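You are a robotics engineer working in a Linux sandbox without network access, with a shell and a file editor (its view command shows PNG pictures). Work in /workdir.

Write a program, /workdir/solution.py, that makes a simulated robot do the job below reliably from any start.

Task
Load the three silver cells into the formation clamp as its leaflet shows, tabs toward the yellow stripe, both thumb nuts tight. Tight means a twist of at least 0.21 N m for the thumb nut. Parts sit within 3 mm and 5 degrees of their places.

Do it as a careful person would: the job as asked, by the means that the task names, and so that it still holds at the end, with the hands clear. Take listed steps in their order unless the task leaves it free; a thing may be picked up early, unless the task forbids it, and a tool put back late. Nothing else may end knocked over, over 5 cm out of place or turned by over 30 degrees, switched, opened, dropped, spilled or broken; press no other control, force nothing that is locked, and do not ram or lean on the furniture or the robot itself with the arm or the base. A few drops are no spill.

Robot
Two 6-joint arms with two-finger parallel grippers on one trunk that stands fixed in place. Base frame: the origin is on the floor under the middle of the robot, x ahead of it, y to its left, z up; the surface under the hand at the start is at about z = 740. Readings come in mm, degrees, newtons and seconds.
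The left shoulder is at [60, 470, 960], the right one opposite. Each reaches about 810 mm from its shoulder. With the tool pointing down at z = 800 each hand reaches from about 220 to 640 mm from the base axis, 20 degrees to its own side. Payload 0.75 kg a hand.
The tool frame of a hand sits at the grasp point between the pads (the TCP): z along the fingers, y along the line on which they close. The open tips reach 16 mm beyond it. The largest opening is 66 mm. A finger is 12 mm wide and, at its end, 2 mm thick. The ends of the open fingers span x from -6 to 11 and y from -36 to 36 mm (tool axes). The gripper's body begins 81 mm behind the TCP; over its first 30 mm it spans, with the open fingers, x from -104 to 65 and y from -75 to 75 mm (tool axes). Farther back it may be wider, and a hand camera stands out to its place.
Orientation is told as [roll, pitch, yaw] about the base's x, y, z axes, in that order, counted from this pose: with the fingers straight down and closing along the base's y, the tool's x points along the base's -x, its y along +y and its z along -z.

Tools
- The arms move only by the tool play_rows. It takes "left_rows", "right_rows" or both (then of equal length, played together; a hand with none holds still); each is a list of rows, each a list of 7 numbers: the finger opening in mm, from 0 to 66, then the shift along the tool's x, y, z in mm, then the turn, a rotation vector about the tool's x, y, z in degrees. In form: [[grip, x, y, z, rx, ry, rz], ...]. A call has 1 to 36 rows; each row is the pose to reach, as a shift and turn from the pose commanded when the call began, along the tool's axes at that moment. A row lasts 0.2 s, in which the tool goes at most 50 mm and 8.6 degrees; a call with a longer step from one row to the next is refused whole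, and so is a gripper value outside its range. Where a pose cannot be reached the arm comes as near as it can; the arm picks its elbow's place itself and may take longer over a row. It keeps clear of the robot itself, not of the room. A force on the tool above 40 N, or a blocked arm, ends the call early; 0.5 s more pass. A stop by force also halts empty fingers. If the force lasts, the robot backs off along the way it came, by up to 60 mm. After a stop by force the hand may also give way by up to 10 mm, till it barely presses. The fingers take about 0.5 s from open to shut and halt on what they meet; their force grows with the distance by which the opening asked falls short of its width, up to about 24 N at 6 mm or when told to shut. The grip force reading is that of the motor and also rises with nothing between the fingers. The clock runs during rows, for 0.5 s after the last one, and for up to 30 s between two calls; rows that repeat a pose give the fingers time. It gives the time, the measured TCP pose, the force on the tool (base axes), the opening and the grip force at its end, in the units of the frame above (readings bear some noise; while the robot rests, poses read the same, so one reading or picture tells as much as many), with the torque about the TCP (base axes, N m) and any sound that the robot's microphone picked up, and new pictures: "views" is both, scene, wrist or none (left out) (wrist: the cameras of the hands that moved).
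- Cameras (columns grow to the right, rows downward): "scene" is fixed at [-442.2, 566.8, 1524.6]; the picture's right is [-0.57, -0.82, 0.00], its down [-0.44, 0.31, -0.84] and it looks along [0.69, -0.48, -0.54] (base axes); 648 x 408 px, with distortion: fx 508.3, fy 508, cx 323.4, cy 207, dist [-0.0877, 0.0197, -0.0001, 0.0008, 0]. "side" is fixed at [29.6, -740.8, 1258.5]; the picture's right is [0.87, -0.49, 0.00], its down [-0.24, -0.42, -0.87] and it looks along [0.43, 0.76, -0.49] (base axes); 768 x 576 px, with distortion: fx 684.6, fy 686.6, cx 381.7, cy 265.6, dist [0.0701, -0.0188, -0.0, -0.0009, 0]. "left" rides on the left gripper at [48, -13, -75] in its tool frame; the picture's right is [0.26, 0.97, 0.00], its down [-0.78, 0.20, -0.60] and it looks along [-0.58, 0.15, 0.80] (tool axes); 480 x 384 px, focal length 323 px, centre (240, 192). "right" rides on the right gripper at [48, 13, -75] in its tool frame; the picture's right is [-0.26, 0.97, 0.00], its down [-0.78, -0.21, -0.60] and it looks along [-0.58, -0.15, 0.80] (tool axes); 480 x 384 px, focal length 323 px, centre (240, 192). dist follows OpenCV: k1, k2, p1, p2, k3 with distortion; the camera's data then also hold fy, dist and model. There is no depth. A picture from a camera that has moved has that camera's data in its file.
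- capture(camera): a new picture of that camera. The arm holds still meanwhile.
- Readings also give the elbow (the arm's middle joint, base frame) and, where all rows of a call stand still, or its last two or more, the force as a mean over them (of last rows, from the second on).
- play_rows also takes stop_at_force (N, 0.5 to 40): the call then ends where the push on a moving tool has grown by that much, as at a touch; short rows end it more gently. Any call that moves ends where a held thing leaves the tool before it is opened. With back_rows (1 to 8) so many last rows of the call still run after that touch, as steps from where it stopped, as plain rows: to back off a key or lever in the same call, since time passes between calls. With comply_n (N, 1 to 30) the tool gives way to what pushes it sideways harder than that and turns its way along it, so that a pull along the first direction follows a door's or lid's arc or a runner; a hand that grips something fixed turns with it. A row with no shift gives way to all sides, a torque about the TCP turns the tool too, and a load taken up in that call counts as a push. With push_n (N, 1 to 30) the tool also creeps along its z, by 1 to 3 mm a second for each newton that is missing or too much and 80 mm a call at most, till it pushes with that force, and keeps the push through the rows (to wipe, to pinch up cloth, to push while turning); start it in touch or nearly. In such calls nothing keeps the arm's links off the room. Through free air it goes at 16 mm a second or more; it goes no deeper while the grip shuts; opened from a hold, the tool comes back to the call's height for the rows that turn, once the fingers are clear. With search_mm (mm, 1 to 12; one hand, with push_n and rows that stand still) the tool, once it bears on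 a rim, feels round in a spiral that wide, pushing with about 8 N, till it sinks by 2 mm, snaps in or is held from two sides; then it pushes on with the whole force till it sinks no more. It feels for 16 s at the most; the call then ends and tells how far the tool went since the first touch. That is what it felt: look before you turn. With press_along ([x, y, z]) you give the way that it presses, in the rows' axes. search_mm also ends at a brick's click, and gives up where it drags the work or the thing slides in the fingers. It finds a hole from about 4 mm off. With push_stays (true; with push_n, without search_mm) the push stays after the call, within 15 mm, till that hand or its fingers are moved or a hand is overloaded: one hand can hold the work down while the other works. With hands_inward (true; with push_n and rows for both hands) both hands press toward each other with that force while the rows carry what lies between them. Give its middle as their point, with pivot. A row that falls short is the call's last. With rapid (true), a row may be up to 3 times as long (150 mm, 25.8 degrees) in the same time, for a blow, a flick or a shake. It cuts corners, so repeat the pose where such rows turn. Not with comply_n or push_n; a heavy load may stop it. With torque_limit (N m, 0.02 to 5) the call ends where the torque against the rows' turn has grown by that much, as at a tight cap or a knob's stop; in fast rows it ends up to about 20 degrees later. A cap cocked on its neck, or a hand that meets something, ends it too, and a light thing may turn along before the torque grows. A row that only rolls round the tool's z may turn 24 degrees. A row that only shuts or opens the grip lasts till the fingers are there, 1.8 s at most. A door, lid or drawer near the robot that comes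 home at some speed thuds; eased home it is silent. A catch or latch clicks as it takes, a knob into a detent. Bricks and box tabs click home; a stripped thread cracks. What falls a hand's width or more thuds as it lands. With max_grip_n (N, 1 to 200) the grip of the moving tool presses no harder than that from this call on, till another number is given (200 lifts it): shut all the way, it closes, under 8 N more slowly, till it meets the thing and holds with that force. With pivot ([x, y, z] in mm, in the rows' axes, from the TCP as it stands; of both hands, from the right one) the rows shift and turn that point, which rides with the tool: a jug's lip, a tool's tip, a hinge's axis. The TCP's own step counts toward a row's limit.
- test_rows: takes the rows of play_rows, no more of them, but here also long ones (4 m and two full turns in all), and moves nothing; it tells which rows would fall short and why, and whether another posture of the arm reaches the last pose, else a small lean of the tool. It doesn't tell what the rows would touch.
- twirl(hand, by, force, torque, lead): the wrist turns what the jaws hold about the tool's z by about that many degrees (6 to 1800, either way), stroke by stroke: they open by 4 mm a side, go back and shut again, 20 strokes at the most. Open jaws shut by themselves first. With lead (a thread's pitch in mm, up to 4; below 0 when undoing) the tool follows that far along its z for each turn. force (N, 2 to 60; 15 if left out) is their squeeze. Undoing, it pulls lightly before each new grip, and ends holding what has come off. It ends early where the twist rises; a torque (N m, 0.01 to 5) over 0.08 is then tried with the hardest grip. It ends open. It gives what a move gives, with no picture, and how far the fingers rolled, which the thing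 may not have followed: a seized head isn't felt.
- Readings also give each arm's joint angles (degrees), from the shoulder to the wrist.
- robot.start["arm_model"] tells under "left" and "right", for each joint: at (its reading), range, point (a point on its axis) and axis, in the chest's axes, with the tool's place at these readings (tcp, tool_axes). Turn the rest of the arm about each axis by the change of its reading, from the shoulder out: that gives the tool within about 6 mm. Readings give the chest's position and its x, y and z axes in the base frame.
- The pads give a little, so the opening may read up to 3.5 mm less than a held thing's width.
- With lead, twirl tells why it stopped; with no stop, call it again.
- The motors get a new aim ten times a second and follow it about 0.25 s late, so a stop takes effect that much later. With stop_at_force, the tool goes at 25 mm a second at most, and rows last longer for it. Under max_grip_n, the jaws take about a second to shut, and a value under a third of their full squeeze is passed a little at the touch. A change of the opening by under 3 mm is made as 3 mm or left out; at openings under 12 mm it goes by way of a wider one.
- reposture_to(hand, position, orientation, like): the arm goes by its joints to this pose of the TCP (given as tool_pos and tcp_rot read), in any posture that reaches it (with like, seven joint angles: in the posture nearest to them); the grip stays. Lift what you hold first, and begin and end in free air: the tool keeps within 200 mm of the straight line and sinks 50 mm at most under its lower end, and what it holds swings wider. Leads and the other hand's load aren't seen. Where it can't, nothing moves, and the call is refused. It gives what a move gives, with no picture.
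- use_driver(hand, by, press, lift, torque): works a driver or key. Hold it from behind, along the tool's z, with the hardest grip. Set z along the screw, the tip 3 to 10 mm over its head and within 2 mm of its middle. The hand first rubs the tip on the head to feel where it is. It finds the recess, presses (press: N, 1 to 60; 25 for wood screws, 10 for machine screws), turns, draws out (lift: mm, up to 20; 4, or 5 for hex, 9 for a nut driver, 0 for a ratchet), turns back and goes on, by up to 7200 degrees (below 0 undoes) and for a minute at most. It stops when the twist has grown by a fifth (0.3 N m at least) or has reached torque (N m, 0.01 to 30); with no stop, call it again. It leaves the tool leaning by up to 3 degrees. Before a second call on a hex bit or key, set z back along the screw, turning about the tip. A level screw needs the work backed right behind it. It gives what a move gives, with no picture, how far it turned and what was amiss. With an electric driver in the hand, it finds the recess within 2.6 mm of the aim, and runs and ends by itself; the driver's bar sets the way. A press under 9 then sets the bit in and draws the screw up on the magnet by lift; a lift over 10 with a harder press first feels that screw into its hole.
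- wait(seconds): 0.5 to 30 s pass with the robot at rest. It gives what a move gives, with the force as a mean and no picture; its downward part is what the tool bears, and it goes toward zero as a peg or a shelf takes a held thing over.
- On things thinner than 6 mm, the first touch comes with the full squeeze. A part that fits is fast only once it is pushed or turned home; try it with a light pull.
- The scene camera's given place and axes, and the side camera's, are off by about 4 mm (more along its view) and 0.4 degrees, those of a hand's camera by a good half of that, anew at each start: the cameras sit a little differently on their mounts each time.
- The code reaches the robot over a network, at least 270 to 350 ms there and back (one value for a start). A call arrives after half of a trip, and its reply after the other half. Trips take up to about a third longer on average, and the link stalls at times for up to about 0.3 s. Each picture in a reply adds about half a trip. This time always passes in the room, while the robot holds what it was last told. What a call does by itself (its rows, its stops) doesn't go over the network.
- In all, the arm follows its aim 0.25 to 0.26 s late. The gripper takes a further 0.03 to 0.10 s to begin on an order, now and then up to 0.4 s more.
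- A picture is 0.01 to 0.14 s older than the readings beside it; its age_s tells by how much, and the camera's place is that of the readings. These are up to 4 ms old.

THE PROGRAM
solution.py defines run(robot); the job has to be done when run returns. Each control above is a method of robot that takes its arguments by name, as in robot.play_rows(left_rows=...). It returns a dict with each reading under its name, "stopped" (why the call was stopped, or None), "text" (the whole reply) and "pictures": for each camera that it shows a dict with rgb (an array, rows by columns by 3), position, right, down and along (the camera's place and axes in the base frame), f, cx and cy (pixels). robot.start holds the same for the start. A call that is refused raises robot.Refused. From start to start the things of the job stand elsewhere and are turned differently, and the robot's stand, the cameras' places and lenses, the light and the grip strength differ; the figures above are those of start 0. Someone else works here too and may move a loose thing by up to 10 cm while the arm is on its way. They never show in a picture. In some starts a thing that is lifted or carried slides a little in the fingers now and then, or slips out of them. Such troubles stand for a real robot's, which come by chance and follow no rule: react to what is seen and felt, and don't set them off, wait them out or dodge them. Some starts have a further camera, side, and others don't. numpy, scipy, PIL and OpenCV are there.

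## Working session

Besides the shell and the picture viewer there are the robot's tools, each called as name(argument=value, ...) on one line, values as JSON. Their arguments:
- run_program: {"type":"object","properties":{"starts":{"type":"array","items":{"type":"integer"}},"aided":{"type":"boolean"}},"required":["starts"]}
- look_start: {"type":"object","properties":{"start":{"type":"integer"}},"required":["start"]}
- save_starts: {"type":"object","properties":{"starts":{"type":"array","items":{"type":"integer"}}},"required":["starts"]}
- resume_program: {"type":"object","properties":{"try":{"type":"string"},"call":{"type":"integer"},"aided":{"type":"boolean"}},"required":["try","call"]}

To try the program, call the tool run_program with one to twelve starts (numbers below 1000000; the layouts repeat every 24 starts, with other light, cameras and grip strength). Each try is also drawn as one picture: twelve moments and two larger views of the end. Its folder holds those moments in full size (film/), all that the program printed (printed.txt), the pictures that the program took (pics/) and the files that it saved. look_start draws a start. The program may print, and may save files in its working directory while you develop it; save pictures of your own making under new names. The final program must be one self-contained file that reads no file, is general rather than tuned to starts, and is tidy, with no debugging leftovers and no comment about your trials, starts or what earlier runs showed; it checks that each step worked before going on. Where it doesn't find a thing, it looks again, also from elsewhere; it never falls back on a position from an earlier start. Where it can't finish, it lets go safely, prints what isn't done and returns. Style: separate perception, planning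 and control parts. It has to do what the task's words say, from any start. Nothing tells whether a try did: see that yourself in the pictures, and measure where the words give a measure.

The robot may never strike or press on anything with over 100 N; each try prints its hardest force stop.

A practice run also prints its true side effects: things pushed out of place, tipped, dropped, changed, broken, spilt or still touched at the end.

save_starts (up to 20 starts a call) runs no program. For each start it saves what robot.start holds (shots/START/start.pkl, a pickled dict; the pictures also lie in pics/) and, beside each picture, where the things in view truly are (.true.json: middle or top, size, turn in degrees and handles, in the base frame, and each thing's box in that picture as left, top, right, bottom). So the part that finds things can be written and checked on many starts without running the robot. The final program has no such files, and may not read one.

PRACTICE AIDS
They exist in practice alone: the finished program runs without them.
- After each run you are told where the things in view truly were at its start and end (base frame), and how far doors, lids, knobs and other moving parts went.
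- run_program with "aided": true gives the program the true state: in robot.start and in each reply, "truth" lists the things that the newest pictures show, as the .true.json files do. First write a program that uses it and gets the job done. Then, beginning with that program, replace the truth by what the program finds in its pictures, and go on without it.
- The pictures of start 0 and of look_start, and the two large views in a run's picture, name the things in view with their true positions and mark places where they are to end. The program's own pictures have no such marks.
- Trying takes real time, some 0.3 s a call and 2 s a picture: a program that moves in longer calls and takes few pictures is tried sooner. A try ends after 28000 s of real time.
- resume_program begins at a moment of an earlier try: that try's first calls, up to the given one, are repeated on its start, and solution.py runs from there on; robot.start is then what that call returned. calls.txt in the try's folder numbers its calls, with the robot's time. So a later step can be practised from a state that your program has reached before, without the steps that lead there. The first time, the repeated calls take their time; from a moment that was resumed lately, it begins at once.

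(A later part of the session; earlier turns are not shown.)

```bash
cd /workdir && cat src/g_planner.py
```

```text
# ======================================================================
# Planning: paths and viewpoints
# ======================================================================

LEAST_SLACK = 7.0
LEAST_ROOM = (8, 2.5, 8, 8, 8, 12)
STEEPEST_LEAN = 68.0
STROKE_LEAN = 28
CARRYING_HEIGHT = 35.0
# The robot keeps its hands out of the space behind this x and below this z of its own frame.
TRUNK_CORNER = (190.0, 842.0)


def trunk_heights(arm):
    """The space that the robot keeps for itself, as heights over the work area."""
    cells = apply(inverse(arm.calibration.base()), Relief.grid(0))
    return np.where(cells[..., 0] < TRUNK_CORNER[0], TRUNK_CORNER[1] - cells[..., 2], TABLE_LEVEL)


def hand_skin(opening):
    """Points on the hand, in tool axes."""
    out = [BODY_SKIN]
    for side in (-1, 1):
        corners = finger_corners(opening, side)
        for upper, lower in zip(corners, corners[1:]):
            for share in np.linspace(0, 1, 1 + int((lower[0, 2] - upper[0, 2]) / 5), endpoint=False):
                ring = (lower + share * (upper - lower))[[0, 1, 3, 2]]
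                out += [ring, (ring + np.roll(ring, 1, 0)) / 2]
    return np.vstack(out)


BODY_SKIN = surface_points([Prism(rectangle(x0, x1, y0, y1), z0, z1)
                            for (x0, y0, z0), (x1, y1, z1) in HAND_BOXES], 11.0)


def ground_gap(tool, opening):
    """How far the lowest finger tip is above the kit board or the table."""
    corners = apply(tool, np.vstack([finger_corners(opening, side)[-1] for side in (-1, 1)]))
    return (corners[:, 2] - np.where(BOARD.depth_at(corners) > 0, 0, TABLE_LEVEL)).min()


def hand_pose(position, yaw, lean=0.0):
    """The tool pointing down, its camera on the -x side at yaw 0, leaning about its closing axis."""
    return pose(position, turn(UP, yaw) @ turn(Y_AXIS, lean) @ FINGERS_DOWN)


def lean_of(tools):
    return np.degrees(np.arccos(np.clip(-tools[..., 2, 2], -1, 1)))


def within_reach(arm, tool):
    """The pose, drawn toward the arm's shoulder as far as it must be."""
    toward = unit((apply(arm.calibration.base(), arm.kinematics.shoulder) - tool[:3, 3]) * (1, 1, 0))
    choices = pose(np.arange(0, 400, 2)[:, None] * toward) @ tool
    return choices[np.argmax(arm.kinematics.slack(arm.calibration.joints_for(choices)) > LEAST_SLACK - 2)]


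def sweep(arm, start, goal):
    """Poses from one to another: the wrist goes straight, and the hand turns the way its joints allow."""
    spin = Rotation.from_matrix(goal[:3, :3] @ start[:3, :3].T).as_quat()
    yaw = (np.degrees(2 * np.arctan2(spin[2], spin[3])) + 180) % 360 - 180
    tilt = rotation_vector(turn(UP, -yaw) @ goal[:3, :3] @ start[:3, :3].T)
    shares = np.linspace(0, 1, 25)
    wrists = np.linspace(arm.kinematics.wrist(start), arm.kinematics.wrist(goal), len(shares))
    ways = []
    for way in (yaw, yaw - np.copysign(360, yaw)):
        axes = turn(UP, way * shares) @ rotation(tilt * shares[:, None]) @ start[:3, :3]
        ways.append(pose(wrists + arm.kinematics.hand_length * axes[:, :, 2], axes))
    return min(ways, key=lambda way: np.sum(np.diff(arm.calibration.joints_for(way), axis=0) ** 2))


def path(arm, goal, relief):
    """Joint angles that take the hand over everything to a pose; with a part in it, no higher than need be."""
    start, skin = arm.tool, hand_skin(arm.grip if arm.held is None else arm.opening)
    if arm.held is not None:
        skin = np.vstack([skin, apply(arm.hold, SKINS[arm.held.kind][::5])])
    across = sweep(arm, start, goal)
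    points = np.array([apply(tool, skin) for tool in across])
    needed = across[:, 2, 3] + (relief.under(points, 14) + 16 - points[..., 2]).max(1)
    if arm.held is None:
        across[:, 2, 3] = np.maximum(across[:, 2, 3], needed.max())
    else:
        needed = np.maximum(needed, across[:, 2, 3] + CARRYING_HEIGHT - points[..., 2].min(1))
        needed[[0, -1]] = np.maximum(needed, across[:, 2, 3])[[0, -1]]
        marks = np.r_[0, np.cumsum(np.linalg.norm(np.diff(points[..., :2], axis=0), axis=2).max(1))]
        across[:, 2, 3] = (needed - np.maximum(np.abs(marks - marks[:, None]) - 12, 0)).max(1)
    tools = [*np.linspace(start, across[0], 6)[1:], *across[1:-1], *np.linspace(across[-1], goal, 6)]
    joints = arm.calibration.joints_for(np.array([within_reach(arm, tool) for tool in tools]))
    return np.clip(joints, *(arm.kinematics.limits + (1, -1)).T)


def strain(arm, tools, rise, care=1.0):
    """How awkward poses are for an arm that also has to rise from them; infinite where it can't."""
    cost, (low, high) = 0, arm.kinematics.limits.T
    for height in (0, rise):
        joints = arm.calibration.joints_for(raised(tools, height))
        slack, room = arm.kinematics.slack(joints), np.minimum(joints - low, high - joints)
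        possible = (slack > LEAST_SLACK) & (room > LEAST_ROOM).all(-1)
        cost = np.maximum(cost, np.where(possible, (np.maximum(40 - slack, 0) / 16) ** 2, np.inf))
    lean = lean_of(tools)
    gaze = np.degrees(np.arccos(np.clip(-tools[..., 2, :3] @ arm.calibration.mount[:3, 2], -1, 1)))
    cost = cost + (lean / 22) ** 2 + np.maximum(lean - 54, 0) / 2 + (np.maximum(gaze - 38, 0) / 14) ** 2
    return np.where(lean < STEEPEST_LEAN, care * cost, np.inf)


def crowding(tools, opening, relief):
    """How close the hand comes to things in each of some poses; infinite where it meets one."""
    skin, costs = hand_skin(opening), [np.zeros(0)]
    margin = np.clip(0.2 * (PINCH[2] - skin[:, 2]) - 4, -4, 5)
    for first in range(0, len(tools), 500):
        some = tools[first:first + 500]
        points = skin @ some[:, :3, :3].transpose(0, 2, 1) + some[:, None, :3, 3]
        meets, grazes, nears = ((points[..., 2] - margin < relief.under(points, radius)) for radius in (2, 6, 12))
        cost = grazes.any(1) + 6.0 * grazes[:, margin > 4].any(1) + 1.5 * nears[:, margin > 4].any(1)
        costs.append(np.where(meets.any(1), np.inf, cost))
    return np.concatenate(costs)


def possible(arm, tool, opening, relief):
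    """Whether the arm can take the hand to a pose, clear of everything."""
    return (strain(arm, tool[None], 0) + crowding(tool[None], opening, relief))[0] < np.inf


def viewpoints(arms, point, relief, distance=170):
    """(arm, pose) pairs that show a point, the easiest first and each from another side."""
    found = []
    for arm in arms:
        for yaw in range(0, 360, 45):
            tools = np.array([hand_pose(point, yaw, lean) for lean in range(-10, 41, 10)])
            tools = tools @ pose(-apply(arm.calibration.mount, (0, -0.15 * distance, distance)))
            costs = strain(arm, tools, 30) + crowding(raised(tools, -20), FULL_OPENING, relief)
            found.append((costs.min(), arm, tools[costs.argmin()]))
    return [(arm, tool) for cost, arm, tool in sorted(found, key=lambda row: row[0]) if cost < np.inf]


def flips(arm, tools):
    """Which poses, in a ring of them along the first index, a joint would have to jump to from the one before."""
    joints = arm.calibration.joints_for(tools)
    return np.abs(joints - np.roll(joints, 1, 0)).max(-1) > 45


def way_out(tool, slanted):
    """The line, per mm of height, on which a hand comes to a part and leaves it: flat under an overhang."""
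    if slanted:
        return UP - 1.3 * unit(tool[..., :3, 2] * (1, 1, 0))
    return unit(UP - tool[..., :3, 1] * tool[..., 2:3, 1])


def stroke_for(arms, point):
    """The arm, its first pose and the arc for the easiest clockwise strokes about a point."""
    options = []
    for arm, lean in product(arms, range(-STROKE_LEAN, STROKE_LEAN + 1, 2)):
        tools = np.array([hand_pose(point, yaw, lean) @ pose(-PINCH) for yaw in range(0, -360, -15)])
        costs = strain(arm, tools, 20)
        costs[flips(arm, tools) & np.roll(costs < np.inf, 1)] = np.inf
        for arc in range(45, 241, 15):
            worst = np.max([np.roll(costs, -n) for n in range(arc // 15 + 1)], 0)
            options.append((worst.min() + 200 / arc + abs(lean) * arc / 900, arm, tools[worst.argmin()], arc))
    cost, *stroke = min(options, key=lambda option: option[0])
    return stroke if cost < np.inf else None


# ======================================================================
# Planning: grasps, and relays where one grasp won't do
# ======================================================================

FINGER_GAP = 7.0
RELAY_COST = 5.0
FAILURE_COST = 3.0
BLINDNESS_COST = 4.0
DROOP_COST = 20.0
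FIRST_STROKE = 60
LIFT = 28.0
# A part that lies upside down is stood on its edge, at this tilt, and left to tip onto its foot.
TOPPLING_TILT = {"carrier": 74, "plate": 74, "cell": 74, "nut": 96}


@dataclass(frozen=True, eq=False)
class Grasp:
    """An arm with a grip, and the tool's pose in the part's frame."""
    arm: object
    grip: Grip
    tool: np.ndarray

    def resembles(self, other):
        return self.arm is other.arm and self.grip == other.grip and gap(self.tool, other.tool)[1] < 7

    def shows_an_end(self):
        """Whether the hand's camera sees an end of a bar that is held so."""
        ends = apply(inverse(self.tool @ self.arm.calibration.mount), [(0, -BAR_REACH, 8), (0, BAR_REACH, 8)])
        return (np.abs(ends[:, :2]) < (0.7, 0.55) * ends[:, 2:]).all(1).any()


@dataclass
class Move:
    """One hand takes a part to its place, to a relay, or onto its edge to turn it over.

    The hand comes down in the pose approach, in the frame that the part has as source;
    it comes slanted where something overhangs the part. A part that slides is hardly lifted.
    """
    cost: float
    part: Thing
    grasp: Grasp
    source: np.ndarray
    approach: np.ndarray
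    opening: float
    destination: np.ndarray
    final: bool
    slanted: bool
    slides: bool

    @property
    def topples(self):
        return 60 < tilt_of(self.destination) < 120


def grasps(arms, kind, inverted):
    """The grasps of a part from above, or from below if it lies upside down."""
    spec, out = KINDS[kind], []
    leans = range(-104, 105, 8) if kind == "spring" else range(-48, 49, 4) if inverted else range(-44, 45, 4)
    for arm, grip, side, lean in product(arms, spec.grips, (0,) if spec.round else (0, 180), leans):
        tool = hand_pose(grip.point, grip.yaw + side, lean + 180 * inverted) @ pose(spec.depth * UP - PINCH)
        lift = 0 if spec.round else 3 * abs(np.sin(np.radians(lean)))
        out.append(Grasp(arm, grip, raised(tool, -lift - 1.5 if inverted else lift)))
    return out


def skews(kind):
    """(yaw, roll, pitch) by which the hand may be off a grasp, since the part gives way.

    Closing the fingers undoes yaw and roll; a round part undoes pitch when it is set down.
    """
    if KINDS[kind].round:
        return [(yaw, 0, pitch) for yaw in (0, -15, 15, -30, 30) for pitch in (0, -12, 12, -24, 24)
                if kind == "spring" and abs(pitch) < 20 or kind == "nut" and not yaw]
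    return [(yaw, roll, 0) for yaw in (0, -8, 8, -16, 16, -24, 24) for roll in (0, -4, 4)]


def skewing(tools, yaw, roll, pitch):
    """The motions that turn hands about their finger tips by a skew."""
    closing, tips = tools[:, :3, 1], tools[:, :3, :3] @ PINCH + tools[:, :3, 3]
    axes = turn(UP, yaw) @ turn(np.cross(UP, closing), roll) @ turn(closing, pitch)
    return pose(tips, axes) @ pose(-tips)


def symmetries(kind):
    """The turns that leave a part looking the same."""
    yaws = np.arange(0, 360, 15 if KINDS[kind].round else 180 if kind == "bar" else 360)
    return pose(axes=turn(UP, yaws))


def pinched(hold, grasp):
    """A part's pose in the tool's frame once the pads have centred it and squared it up."""
    across, point = grasp.tool[:3, 1], apply(hold, grasp.grip.point)
    axes = swing(hold[:3, :3] @ across, Y_AXIS) @ hold[:3, :3]
    return pose(point * (1, 0, 1) - axes @ grasp.grip.point, axes)


def footprint(kind):
    outline = SHAPES[kind][0].outline
    return np.vstack([np.insert(along_outline(outline * size, 8)[0], 2, 0, 1) for size in (1, 0.5)])


def free_spots(kind, relief, attitude):
    """Flat poses over which a part in an attitude can lie on the kit board, clear of everything else."""
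    spacing, yaws = (35, [0]) if KINDS[kind].round else (14, range(0, 360, 15))
    places = np.mgrid[-165:140:spacing, -295:301:spacing, 0:1].reshape(3, -1).T
    spots = []
    for yaw in yaws:
        points = places[:, None] + apply(attitude, footprint(kind)) @ turn(UP, yaw).T
        free = (relief.under(points, 10).max(1) < 0.5) & (relief.under(points, 30).max(1) < 60)
        borne = (BOARD.depth_at(points) > 3).mean(1) > (0.99 if KINDS[kind].round else 0.8)
        spots.append(pose(places[free & borne], turn(UP, yaw)))
    spots = np.concatenate(spots)
    return spots[np.random.default_rng(0).permutation(len(spots))[:900]]


def slides(part, relief):
    """Poses to which a part that lies flat on the kit board can slide in one steady motion."""
    steps = np.linspace(0.2, 1, 9)[:, None, None] * np.mgrid[-70:71:14, -70:71:14, 0:1, -48:49:12].reshape(4, -1).T
    ways = pose(part.pose[:3, 3] * (1, 1, 0) + steps[..., :3], turn(UP, yaw_of(part.pose) + steps[..., 3]))
    points = footprint(part.kind) @ ways[..., :3, :3].swapaxes(-1, -2) + ways[..., None, :3, 3]
    free = (relief.under(points, 6).max((0, 2)) < 0.5) & ((BOARD.depth_at(points[-1]) > 3).mean(1) > 0.8)
    return ways[-1, free & (tilt_of(part.pose) < 3) & (abs(part.pose[2, 3]) < 2)]


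def standing(kind, attitude):
    """A part's pose in an attitude, with its lowest point at height zero."""
    return raised(attitude, -apply(attitude, SKINS[kind])[:, 2].min())


def on_edge(kind):
    """The pose, over its flat one, from which a part tips onto its foot."""
    edge = np.array([SHAPES[kind][0].outline[:, 0].max(), 0, 0])
    return standing(kind, pose(edge, turn(Y_AXIS, TOPPLING_TILT[kind])) @ pose(-edge))


class Router:
    """Finds the cheapest series of grasps that takes a part to its place, or that turns it over.

    Costs are tabled by station and by grasp, each for the best of the part's symmetries.
    """

    def __init__(self, arms, scene, part, goal, failed=(), slanted=False):
        self.part, self.kind, self.goal, self.slanted = part, part.kind, goal, slanted
        self.here, self.elsewhere = scene.relief(undercut=slanted), scene.relief(part)
        self.inverted = part.kind in TOPPLING_TILT and upside_down(part.pose)
        self.arms, self.grasps = arms, grasps(arms, part.kind, self.inverted)
        self.tools = np.array([grasp.tool for grasp in self.grasps])
        self.sides = np.array([arms.index(grasp.arm) for grasp in self.grasps])
        self.grip_costs = np.array([grasp.grip.cost + FAILURE_COST * sum(map(grasp.resembles, failed))
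                                    + BLINDNESS_COST * (part.kind == "bar" and not grasp.shows_an_end())
                                    for grasp in self.grasps])
        self.openings = np.array([grasp.grip.width + 2 * FINGER_GAP for grasp in self.grasps])
        self.turns = symmetries(part.kind)

    def rate(self, tools, relief=None, rise=45, care=1.0, wider=0.0):
        """Costs of hand poses, whose last index is the grasp's; with a relief, of crowding too."""
        costs = np.full(tools.shape[:-2], np.inf)
        for side, arm in enumerate(self.arms):
            chosen = (self.sides == side) & (lean_of(tools) < STEEPEST_LEAN)
            costs[chosen] = strain(arm, tools[chosen], rise, care)
        for opening in set(self.openings) if relief else ():
            chosen = (self.openings == opening) & (costs < 40)
            costs[chosen] += crowding(tools[chosen], min(opening + wider, FULL_OPENING), relief)
        return np.where(costs < 40, costs, np.inf)

    def hands(self, frame):
        return (frame @ self.turns)[:, None] @ self.tools

    def picks(self, skew):
        """For each grasp with a skew: its cost, the part's pose as taken, the hand's, its opening."""
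        yaw, roll, pitch = skew
        sources = self.part.pose @ self.turns
        if self.kind == "spring":
            sources = np.concatenate([sources, sources @ pose(KINDS["spring"].height * UP, turn(X_AXIS, 180))])
        tools, wider = sources[:, None] @ self.tools, 0.3 * abs(yaw)
        motions = skewing(tools.reshape(-1, 4, 4), *skew).reshape(tools.shape)
        hands = motions @ tools
        costs = self.rate(hands, self.here, wider=wider)
        if self.slanted:
            costs += self.rate(pose(LIFT * way_out(hands, True)) @ hands, self.elsewhere, care=0.1, wider=wider)
        best, each = costs.argmin(0), np.arange(len(self.grasps))
        costs, motions = costs[best, each], motions[best, each]
        if yaw:
            swung = np.array([apply(motion @ self.part.pose, thinned(SKINS[self.kind], 300)) for motion in motions])
            costs[(self.elsewhere.under(swung, 2) > swung[..., 2] + 5).any(1)] = np.inf
        costs += self.grip_costs + (abs(yaw) / 4 + abs(roll) + abs(pitch) / 8)
        return costs, sources[best], motions @ tools[best, each], self.openings + wider

    def onward(self, spots, finish):
        """For each grasp, the cost of going on by way of relays, and the spots on that way."""
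        cost, ways = np.full(len(finish), np.inf), [[]] * len(finish)
        for _ in range(3):
            leaving = spots + np.minimum(finish, cost) + self.grip_costs
            via = spots + leaving.min(1, keepdims=True) + RELAY_COST
            ways = [[spot] + ([] if finish[grasp] <= cost[grasp] else ways[grasp])
                    for spot, grasp in ((spot, leaving[spot].argmin()) for spot in via.argmin(0))]
            cost = via.min(0)
        return cost, ways

    def move(self, cost, pick, index, destination, final, sliding=False):
        _, sources, tools, openings = pick
        return Move(cost, self.part, self.grasps[index], sources[index], inverse(sources[index]) @ tools[index],
                    min(openings[index], FULL_OPENING), destination, final, self.slanted, sliding)

    def stations(self):
        """The poses in which the part, the way up that it is, can be set aside."""
        attitude = standing(self.kind, TURNED_OVER) if self.inverted else np.eye(4)
        return free_spots(self.kind, self.elsewhere, attitude) @ attitude

    def spot_for(self, grasp):
        """The free spot at which a grasp can best set the part down, or None."""
        index = np.flatnonzero((self.sides == self.arms.index(grasp.arm))
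                               & (self.tools == grasp.tool).all((1, 2)))
        places = self.stations()[:300 * len(index)]
        costs = np.array([self.rate(self.hands(place))[:, index].min() for place in places])
        for spot in costs.argsort()[:20]:
            costs = self.rate(self.hands(places[spot]), self.elsewhere)[:, index]
            if costs.min() < np.inf:
                return places[spot] @ self.turns[costs.argmin()]
        return None

    def endings(self):
        """The poses in which a way may end, and the cost of each grasp in each of them."""
        if self.inverted:
            spots = free_spots(self.kind, self.elsewhere, np.eye(4))[:900 // len(self.turns)]
            poses = (spots[:, None] @ self.turns @ on_edge(self.kind)).reshape(-1, 4, 4)
            if self.kind == "nut":
                poses = np.concatenate([poses @ flat_pose(0, 0, 0, yaw) for yaw in (90, 270)])
            tools = poses[:, None] @ self.tools
            return poses, np.where(np.abs(tools[..., 2, 1]) < 0.1, self.rate(tools, self.elsewhere), np.inf)
        poses = self.goal @ self.turns
        tools = poses[:, None] @ self.tools
        costs = self.rate(tools, self.elsewhere, POST_TOP + 15 - self.goal[2, 3], care=2)
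        if self.kind == "nut":
            costs += np.maximum(lean_of(tools) - STROKE_LEAN, 0) / 2
            for side, arm in enumerate(self.arms):
                costs[flips(arm, tools) & np.roll(costs < np.inf, 1, 0) & (self.sides == side)] = np.inf
            costs = np.max([np.roll(costs, n, 0) for n in range(FIRST_STROKE // 15 + 1)], 0)
        return poses, np.where([grasp.grip.final for grasp in self.grasps], costs, np.inf)

    def first_move(self):
        """The first move of the best way, or None where there is no way."""
        poses, ends = self.endings()
        finish, options, best = ends.min(0, initial=np.inf), [], None
        for skew in skews(self.kind):
            options.append(self.picks(skew))
            totals = options[-1][0] + finish
            if not skew[2] and totals.min() < (best.cost if best else np.inf):
                index = totals.argmin()
                best = self.move(totals[index], options[-1], index, poses[ends[:, index].argmin()], not self.inverted)
            if best and best.cost < RELAY_COST + 1:
                return best
        weak = np.array([grasp.grip.weak for grasp in self.grasps])
        near = slides(self.part, self.elsewhere) if weak.any() else np.zeros((0, 4, 4))
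        places = np.concatenate([near, self.stations()])
        droop = DROOP_COST * np.outer(np.arange(len(places)) >= len(near), weak)
        spots = np.array([self.rate(self.hands(place)).min(0) for place in places]).reshape(droop.shape)
        starts, checked = np.array([option[0] for option in options]), {}
        while len(places):
            cost, ways = self.onward(spots + droop, finish)
            option, index = np.unravel_index((starts + cost).argmin(), starts.shape)
            total = starts[option, index] + cost[index]
            if total >= (best.cost if best else np.inf):
                break
            if all(spot in checked for spot in ways[index]):
                spot = ways[index][0]
                return self.move(total, options[option], index, places[spot] @ self.turns[checked[spot][index]],
                                 False, weak[index] and spot < len(near))
            for spot in ways[index]:
                costs = self.rate(self.hands(places[spot]), self.elsewhere)
                spots[spot], checked[spot] = costs.min(0), costs.argmin(0)
        return best
```

```bash
cd /workdir && cat src/h_arm.py src/i_worker.py
```

```text
# ======================================================================
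# Control: moving one arm
# ======================================================================


class Setback(Exception):
    """A step did not work, but may on another attempt."""


class Halt(Setback):
    """A move ended before its last row."""


class Arm:
    """Moves one hand to true poses, allowing for the sag and friction of its joints."""

    # Degrees by which a joint's command lies beyond its reading at rest, and the width of the
    # band about that within which its friction holds it still. Both are learnt anew on the way.
    SAG = np.array([0, -1.1, -0.6, 0, 0, 0])
    PLAY = np.array([0.55, 1.4, 0.6, 0.16, 0.26, 0.6])
    EASING = np.array([0.88, 0.94, 0.98, 1.0])

    def __init__(self, robot, side):
        self.robot, self.side = robot, side
        self.sign = 1 if side == "left" else -1
        self.kinematics = Kinematics(robot.start, side)
        self.reply = robot.start
        self.reading = tool_reading(robot.start, side)
        self.nominal_mount = inverse(self.reading) @ camera_reading(robot.start["pictures"][side])
        self.calibration = Calibration(self.kinematics, self.nominal_mount)
        self.reset_command()
        self.grip, self.squeeze = FULL_OPENING, None
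        self.held, self.hold, self.slipped = None, None, False

    @property
    def tool(self):
        return self.calibration.true_tool(self.reading)

    @property
    def opening(self):
        return self.reply[self.side + "_gripper_width"]

    @property
    def twist(self):
        """The torque with which the last joint turns the hand clockwise, its own friction included."""
        return -float(np.dot(self.reply[self.side + "_wrist_torque"], self.reading[:3, 2]))

    @property
    def joints(self):
        return self.kinematics.joints(self.reading)

    @property
    def lead(self):
        return self.command - self.joints

    def reset_command(self):
        """Takes the command to be that of the arm at rest, as it is after a stop."""
        self.command = self.joints + self.SAG
        self.lower, self.upper = self.SAG - self.PLAY / 2, self.SAG + self.PLAY / 2

    def read(self, reply):
        self.reply, self.reading = reply, tool_reading(reply, self.side)
        self.calibration.travel(self.reading)
        if self.held is not None:
            self.held.pose = self.tool @ self.hold
        return reply

    def picture(self):
        return self.robot.capture(camera=self.side)["pictures"][self.side]

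    def play(self, commands, **options):
        """Commands a series of joint angles, one a row, in one call; tells what stopped it."""
        commands = np.clip(commands, *(self.kinematics.limits + (0.2, -0.2)).T)
        origin = inverse(self.kinematics.tool(self.command))
        steps = [origin @ self.kinematics.tool(command) for command in commands]
        rows = [[float(self.grip), *step[:3, 3].tolist(),
                 *np.degrees(rotation_vector(step[:3, :3])).tolist()] for step in steps]
        try:
            reply = self.read(self.robot.play_rows(**{self.side + "_rows": rows}, **options))
        except self.robot.Refused as refusal:
            raise Setback(f"a move was refused: {refusal}") from refusal
        stopped = reply["stopped"] or ("out of reach" in reply["text"] and "out of reach")
        self.command = commands[-1]
        if stopped:
            self.reset_command()
        if stopped and "left the tool" in stopped:
            self.slipped = True
            raise Setback(f"something slipped out of the {self.side} hand")
        return stopped

    def learn(self, moved):
        """Takes the leads, after the joints turned by so much in free air, for their bands' edges."""
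        lead, least, most = self.lead, 0.5 * self.PLAY, 1.8 * self.PLAY
        rising, falling = (moved > 0.12) | (lead > self.upper), (moved < -0.12) | (lead < self.lower)
        self.upper = self.upper + 0.7 * rising * (lead - self.upper)
        self.lower = self.lower + 0.7 * falling * (lead - self.lower)
        width = np.clip(self.upper - self.lower, least, most)
        self.lower = np.where(rising, self.upper - width, self.lower)
        self.upper = self.lower + width

    def commands_for(self, path):
        """The commands that take the joints along a path, against their friction."""
        lead, commands = self.lead, []
        for before, here in zip([self.joints, *path], path):
            lead = np.clip(lead + 5 * (here - before), self.lower, self.upper)
            commands.append(here + lead)
        return np.array(commands)

    def follow(self, route, speed=30.0, free=True, **options):
        """Goes through a list of joint angles at up to that many mm a row, easing in and out."""
        route = [self.joints] + list(route)
        route = np.array([route[0]] + [joints for a, b in zip(route, route[1:])
                                       for joints in np.linspace(a, b, 2 + int(np.abs(b - a).max() / 10))[1:]])
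        tools = [self.kinematics.tool(joints) for joints in route]
        legs = [gap(a, b) for a, b in zip(tools, tools[1:])]
        marks = np.r_[0, np.cumsum([max(mm, 5 * degrees, 1e-4) / speed for mm, degrees in legs])]
        pace = np.r_[0.5, np.ones(int(np.ceil(marks[-1]))), 0.4, 0.05, 0.02]
        stations = np.cumsum(pace) * marks[-1] / pace.sum()
        commands = self.commands_for(np.array([np.interp(stations, marks, column) for column in route.T]).T)
        for first in range(0, len(commands), 34):
            stopped = self.play(commands[first:first + 34], **options)
            if stopped:
                raise Halt(f"the {self.side} arm was stopped: {stopped}")
        if free and gap(tools[0], tools[-1])[0] > 90:
            drift = 0.7 * (route[-1] - self.joints)
            self.lower, self.upper = self.lower + drift, self.upper + drift
        elif free:
            self.learn(self.joints - route[0])

    def slopes(self, frame):
        """Nudge, in the kit's axes, of a frame that rides with the tool, for a degree of each joint."""
        into = np.kron(np.eye(2), self.calibration.base()[:3, :3])
        return into @ self.kinematics.jacobian(self.joints, frame[:3, 3])

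    def turns_for(self, frame, step, shoulders=(0, 1)):
        """The joint turns that nudge a frame by a small step, and the play to take up before.

        The waist and shoulder stick, so the wrist stands in for them at the price of a slight
        tilt where they would have to reverse.
        """
        lead = self.lead
        scale = np.r_[0.4, 0.4, 0.6, np.radians([1.0, 1.0, 0.25])]
        slopes, wanted = self.slopes(frame) / scale[:, None], step / scale
        effort = np.diag([6.0, 1.0, 0.5, 0.1, 0.1, 0.1])
        options = []
        for waist, shoulder in product((0, 1), shoulders):
            used = slopes * (waist, shoulder, 1, 1, 1, 1)
            turns = np.linalg.solve(used.T @ used + effort, used.T @ wanted)
            play = np.where(turns > 0, np.maximum(self.upper - lead, 0),
                            np.minimum(self.lower - lead, 0)) * (np.abs(turns) > 0.04)
            cost = np.sum((wanted - used @ turns) ** 2) + turns @ effort @ turns + 3 * np.abs(play[:2]).sum()
            options.append((cost, turns, play * (0.8, 0.85, 0.6, 0, 0, 0.5)))
        return min(options, key=lambda option: option[0])[1:]

    def trim(self, frame, step, pressing=False):
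        """Nudges a frame that rides with the tool by a small step."""
        before, turns = self.joints, sum(self.turns_for(frame, step))
        shares = np.r_[np.linspace(0, self.EASING[0], 2 + int(np.abs(turns).max() / 1.2))[1:-1], self.EASING]
        if not self.play(self.command + turns * shares[:, None]) and not pressing:
            self.learn(self.joints - before)

    def feel(self, frame, target, sway, rows=24):
        """Lowers a frame slowly toward a target while the wrist circles it by up to sway mm."""
        turns, play = self.turns_for(frame, self.correction(frame, target), shoulders=(1,))
        wrist = np.vstack([np.zeros((3, 2)), np.linalg.pinv(self.slopes(frame)[[0, 1, 5], 3:])[:, :2]])
        commands = []
        for n in range(1, rows + 1):
            circling = sway * np.sin(np.pi * n / rows) * np.array([np.cos(1.1 * n), np.sin(1.1 * n)])
            commands.append(self.command + play * min(1, n / 3) + turns * min(1, 1.6 * n / rows)
                            + wrist @ circling)
        self.play(commands)

    def seek(self, radius):
        """Presses down lightly and feels round for a hole.

        Only a stop takes the command back to where the hand is, so a search that runs out ends with a touch.
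        """
        down = self.kinematics.tool(self.command)[:3, :3].T @ -UP
        if not self.play([self.command] * 3, push_n=4, search_mm=radius, press_along=down.tolist()):
            self.reset_command()
            lowered = pose(-np.arange(1, 7)[:, None] * UP) @ self.kinematics.tool(self.command)
            self.play(self.kinematics.joints(lowered), stop_at_force=0.5)

    def correction(self, frame, target):
        """The step that takes a frame to its target, less the share that is mere scatter."""
        step = difference(target, self.tool @ frame)
        step[:3] -= 0.4 * shortened(step[:3], 1.2)
        return step

    def glide(self, goal, speed=15.0, free=True):
        """Takes the tool straight to a pose close by."""
        start = self.tool
        step = difference(goal, start)
        joints = self.calibration.joints_for(np.array([nudged(start, step * n / 6) for n in range(7)]))
        if self.kinematics.slack(joints[-1]) < 1:
            raise Setback(f"the {self.side} arm does not reach so far")
        self.follow(self.joints + joints[1:] - joints[0], speed, free)

    def circling(self, centre, degrees, drop):
        """Joint angles that turn the hand about the vertical through a point."""
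        shares = np.linspace(0, 1, 25)
        spins = pose(centre - drop * shares[:, None] * UP, turn(UP, degrees * shares)) @ pose(-centre)
        joints = self.calibration.joints_for(spins @ self.tool)
        if np.abs(np.diff(joints, axis=0)).max() > 90:
            raise Setback(f"the {self.side} wrist does not turn so far")
        return self.joints + joints[1:] - joints[0]

    def screw(self, centre, degrees, speed, **options):
        """Turns what the hand grips clockwise; tells how far, and if a torque limit ended the turn."""
        before = self.tool
        try:
            self.follow(self.circling(centre, -degrees, PITCH * degrees / 360), speed, False, **options)
            resisted = False
        except Halt as halt:
            if "torque" not in str(halt):
                raise
            resisted = True
        return -yaw_of(turn(UP, degrees / 2) @ self.tool[:3, :3] @ before[:3, :3].T) + degrees / 2, resisted

    def wring(self, centre, enough):
        """Turns what the hand grips on in small steps, though the pads slip; tells the greatest twist read."""
        twists = []
        for commands in self.commands_for(self.circling(centre, -48, 0)).reshape(-1, 2, 6):
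            self.play(commands)
            twists.append(self.twist)
            if twists[-1] > enough:
                break
        return max(twists)

    def idle_twist(self):
        """The twist that is read when the empty hand turns in free air."""
        rolls = self.kinematics.joints(self.kinematics.tool(self.command) @ pose(axes=turn(UP, np.arange(0, 19, 3))))
        twists = []
        for first in (1, 3, 5):
            self.play(rolls[[first, first + 1, first + 1]])
            twists.append(self.twist)
        self.play(rolls[[4, 2, 0]])
        return np.mean(twists)

    def rise(self, height, direction=UP, free=True):
        self.glide(within_reach(self, pose(height * direction) @ self.tool), free=free)

    def miss(self, frame, target, span):
        """How far sideways a frame that rides with the tool is off its target, out to a span."""
        step = difference(target, self.tool @ frame)
        swing_out = np.cross(step[3:], span * target[:3, 1])
        return max(np.linalg.norm((step[:3] + side * swing_out)[:2]) for side in (-1, 1))

    def align(self, frame, target, span, tolerance, tries=7, pressing=False):
        """Trims until a frame that rides with the tool is near its target; tells if it is."""
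        for n in range(tries + 1):
            step = self.correction(frame, target)
            if self.miss(frame, target, span) < tolerance * (1 + n / 10) and abs(step[2]) < 2:
                return True
            if n < tries:
                self.trim(frame, step, pressing)
        return False

    def sink(self, frame, target, near=1.0, push=5.0):
        """Lowers a frame till it is near a target or held up; tells how many mm above it it stays."""
        owed = 0.0
        for _ in range(6):
            height = (self.tool @ frame)[2, 3]
            if height - target[2, 3] < near or owed > 0.8 * push:
                break
            step = self.correction(frame, target)
            step[2] = max(step[2] - 0.7, owed - push)
            self.trim(frame, step, pressing=True)
            owed = max(0.0, owed - step[2] - height + (self.tool @ frame)[2, 3])
        return (self.tool @ frame)[2, 3] - target[2, 3]

    def relax(self):
        """Takes back what the command lies beyond the joints' friction."""
        lead = self.lead
        eased = np.clip(lead, self.lower - 0.15, self.upper + 0.15)
        if np.abs(eased - lead).max() > 0.1:
            self.play([self.joints + eased] * 2)

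    def set_grip(self, opening, squeeze=200, rows=3):
        self.grip = float(np.clip(opening, 0, FULL_OPENING))
        options = {} if squeeze == self.squeeze else {"max_grip_n": squeeze}
        self.squeeze = squeeze
        return self.play([self.command] * rows, **options)


# ======================================================================
# Control: looking about
# ======================================================================

# Poses as (x, y, z, yaw, lean): the first two lists in the robot's frame for the left arm and mirrored
# for the right one, the others in the kit's frame.
PARKED = (300, 380, 1020, 0, 0)
OVERVIEWS = [(320, 110, 1075, -25, 14), (290, 70, 1090, -8, 0), (330, 30, 1020, -40, 10), (330, 200, 1050, 20, 10)]
SURVEY = {
    "right": [(-110, -330, 190, 80, 0), (-190, -130, 190, 0, 0), (-20, -130, 200, -90, 0), (-50, -360, 190, 10, 0),
              (-85, -390, 200, 0, 20), (-210, -300, 220, 0, 0)],
    "left": [(-90, 330, 190, -80, 0), (-200, 40, 200, 0, 0), (-20, 120, 200, 90, 0), (-190, 260, 220, 0, 0)],
}


class Lookout:
    """Both arms and what is known of the scene."""

    def __init__(self, robot):
        self.robot, self.scene = robot, Scene()
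        self.arms = [Arm(robot, "right"), Arm(robot, "left")]
        self.clamp_doubted = False

    def go_uncalibrated(self, arm, x, y, z, yaw, lean):
        arm.follow([arm.kinematics.joints(hand_pose((x, arm.sign * y, z), arm.sign * yaw, lean))])

    def park(self, arm):
        x, y, z, yaw, _ = PARKED
        goal = arm.calibration.base() @ hand_pose((x, arm.sign * y, z), yaw)
        if gap(arm.tool, goal)[0] > 40:
            arm.follow(path(arm, goal, self.scene.relief(arm.held)))

    def travel(self, arm, goal):
        """Takes a hand to a pose, with the other one out of its way."""
        for other in self.arms:
            if other is not arm:
                self.park(other)
        arm.follow(path(arm, goal, self.scene.relief(arm.held)))

    def look(self, arm):
        """Takes a picture; parts that are not where they were are looked for in it."""
        view = self.scene.observe(arm, arm.picture())
        self.clamp_doubted |= self.scene.clamp_lost
        gone = [part for part in self.scene.parts if part is not arm.held and not part.placed
                and part.expected > 40 and part.agreement < 0.2 and not self.scene.screened(part, view)]
        if gone:
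            self.scene.forget(gone)
            self.scene.discover([view])
        return view

    def inspect(self, point, views=1, distance=170, first=0):
        """Looks at a point from that many sides."""
        for arm, tool in viewpoints(self.arms, point, self.scene.relief(), distance)[first:first + views]:
            self.travel(arm, tool)
            yield self.look(arm)

    def find_clamp(self):
        """Looks at the clamp from afar, in case that it has shifted."""
        self.scene.find_clamp(list(self.inspect(apply(self.scene.base.pose, (-40, 0, 20)), views=3, distance=280)))
        self.clamp_doubted = False

    def find_kit(self, arm):
        """Finds the kit board, and the camera's place on the hand, with one arm."""
        for overview in OVERVIEWS:
            self.go_uncalibrated(arm, *overview)
            picture = arm.picture()
            colour = board_colour(picture)
            if colour is None:
                continue
            shots = [(picture, arm.opening), (self.robot.start["pictures"][arm.side], arm.opening)]
            arm.calibration.mount = mount_from_fingers(shots, arm.nominal_mount, colour)
            if self.scene.find_kit(arm, picture, colour):
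                return
        raise Setback("the clamp and its kit board were not found")

    def sweep_kit(self, arm, shift=(0, 0, 0), twist=0):
        """An arm's views of its half of the kit."""
        views = []
        for x, y, z, yaw, lean in SURVEY[arm.side]:
            self.travel(arm, pose(shift) @ hand_pose((x, y, z), yaw + twist, lean))
            views.append(self.look(arm))
        return views

    def examine(self, views):
        """Finds missing parts in the views, with a closer look at yellow spots that stay unexplained."""
        self.scene.discover(views)
        self.scene.map_ground(views, trunk_heights(self.arms[0]))
        for spot in yellow_spots(views, self.scene.things)[:3]:
            if self.scene.missing("spring") or self.scene.missing("nut"):
                self.scene.discover(views + list(self.inspect(spot, views=2, distance=150)))

    def survey(self):
        """Calibrates both arms against the kit board and finds the parts."""
        views = []
        for arm in self.arms:
            self.go_uncalibrated(arm, *PARKED)
        for arm in self.arms:
            self.find_kit(arm)
            views += self.sweep_kit(arm)
            self.park(arm)
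        self.examine(views)

    def search(self, kind):
        """Looks for missing parts where they were last seen, then for one of a kind all over."""
        places, self.scene.last_seen = self.scene.last_seen, []
        for place in reversed(places):
            if self.scene.incomplete:
                self.examine(list(self.inspect(place, views=3, distance=260)))
        for shift, twist in (((0, 0, 0), 0), ((-25, 30, 30), 30), ((15, -30, 30), -30)):
            if not self.scene.loose(kind):
                self.examine([view for arm in self.arms for view in self.sweep_kit(arm, shift, twist)])
```

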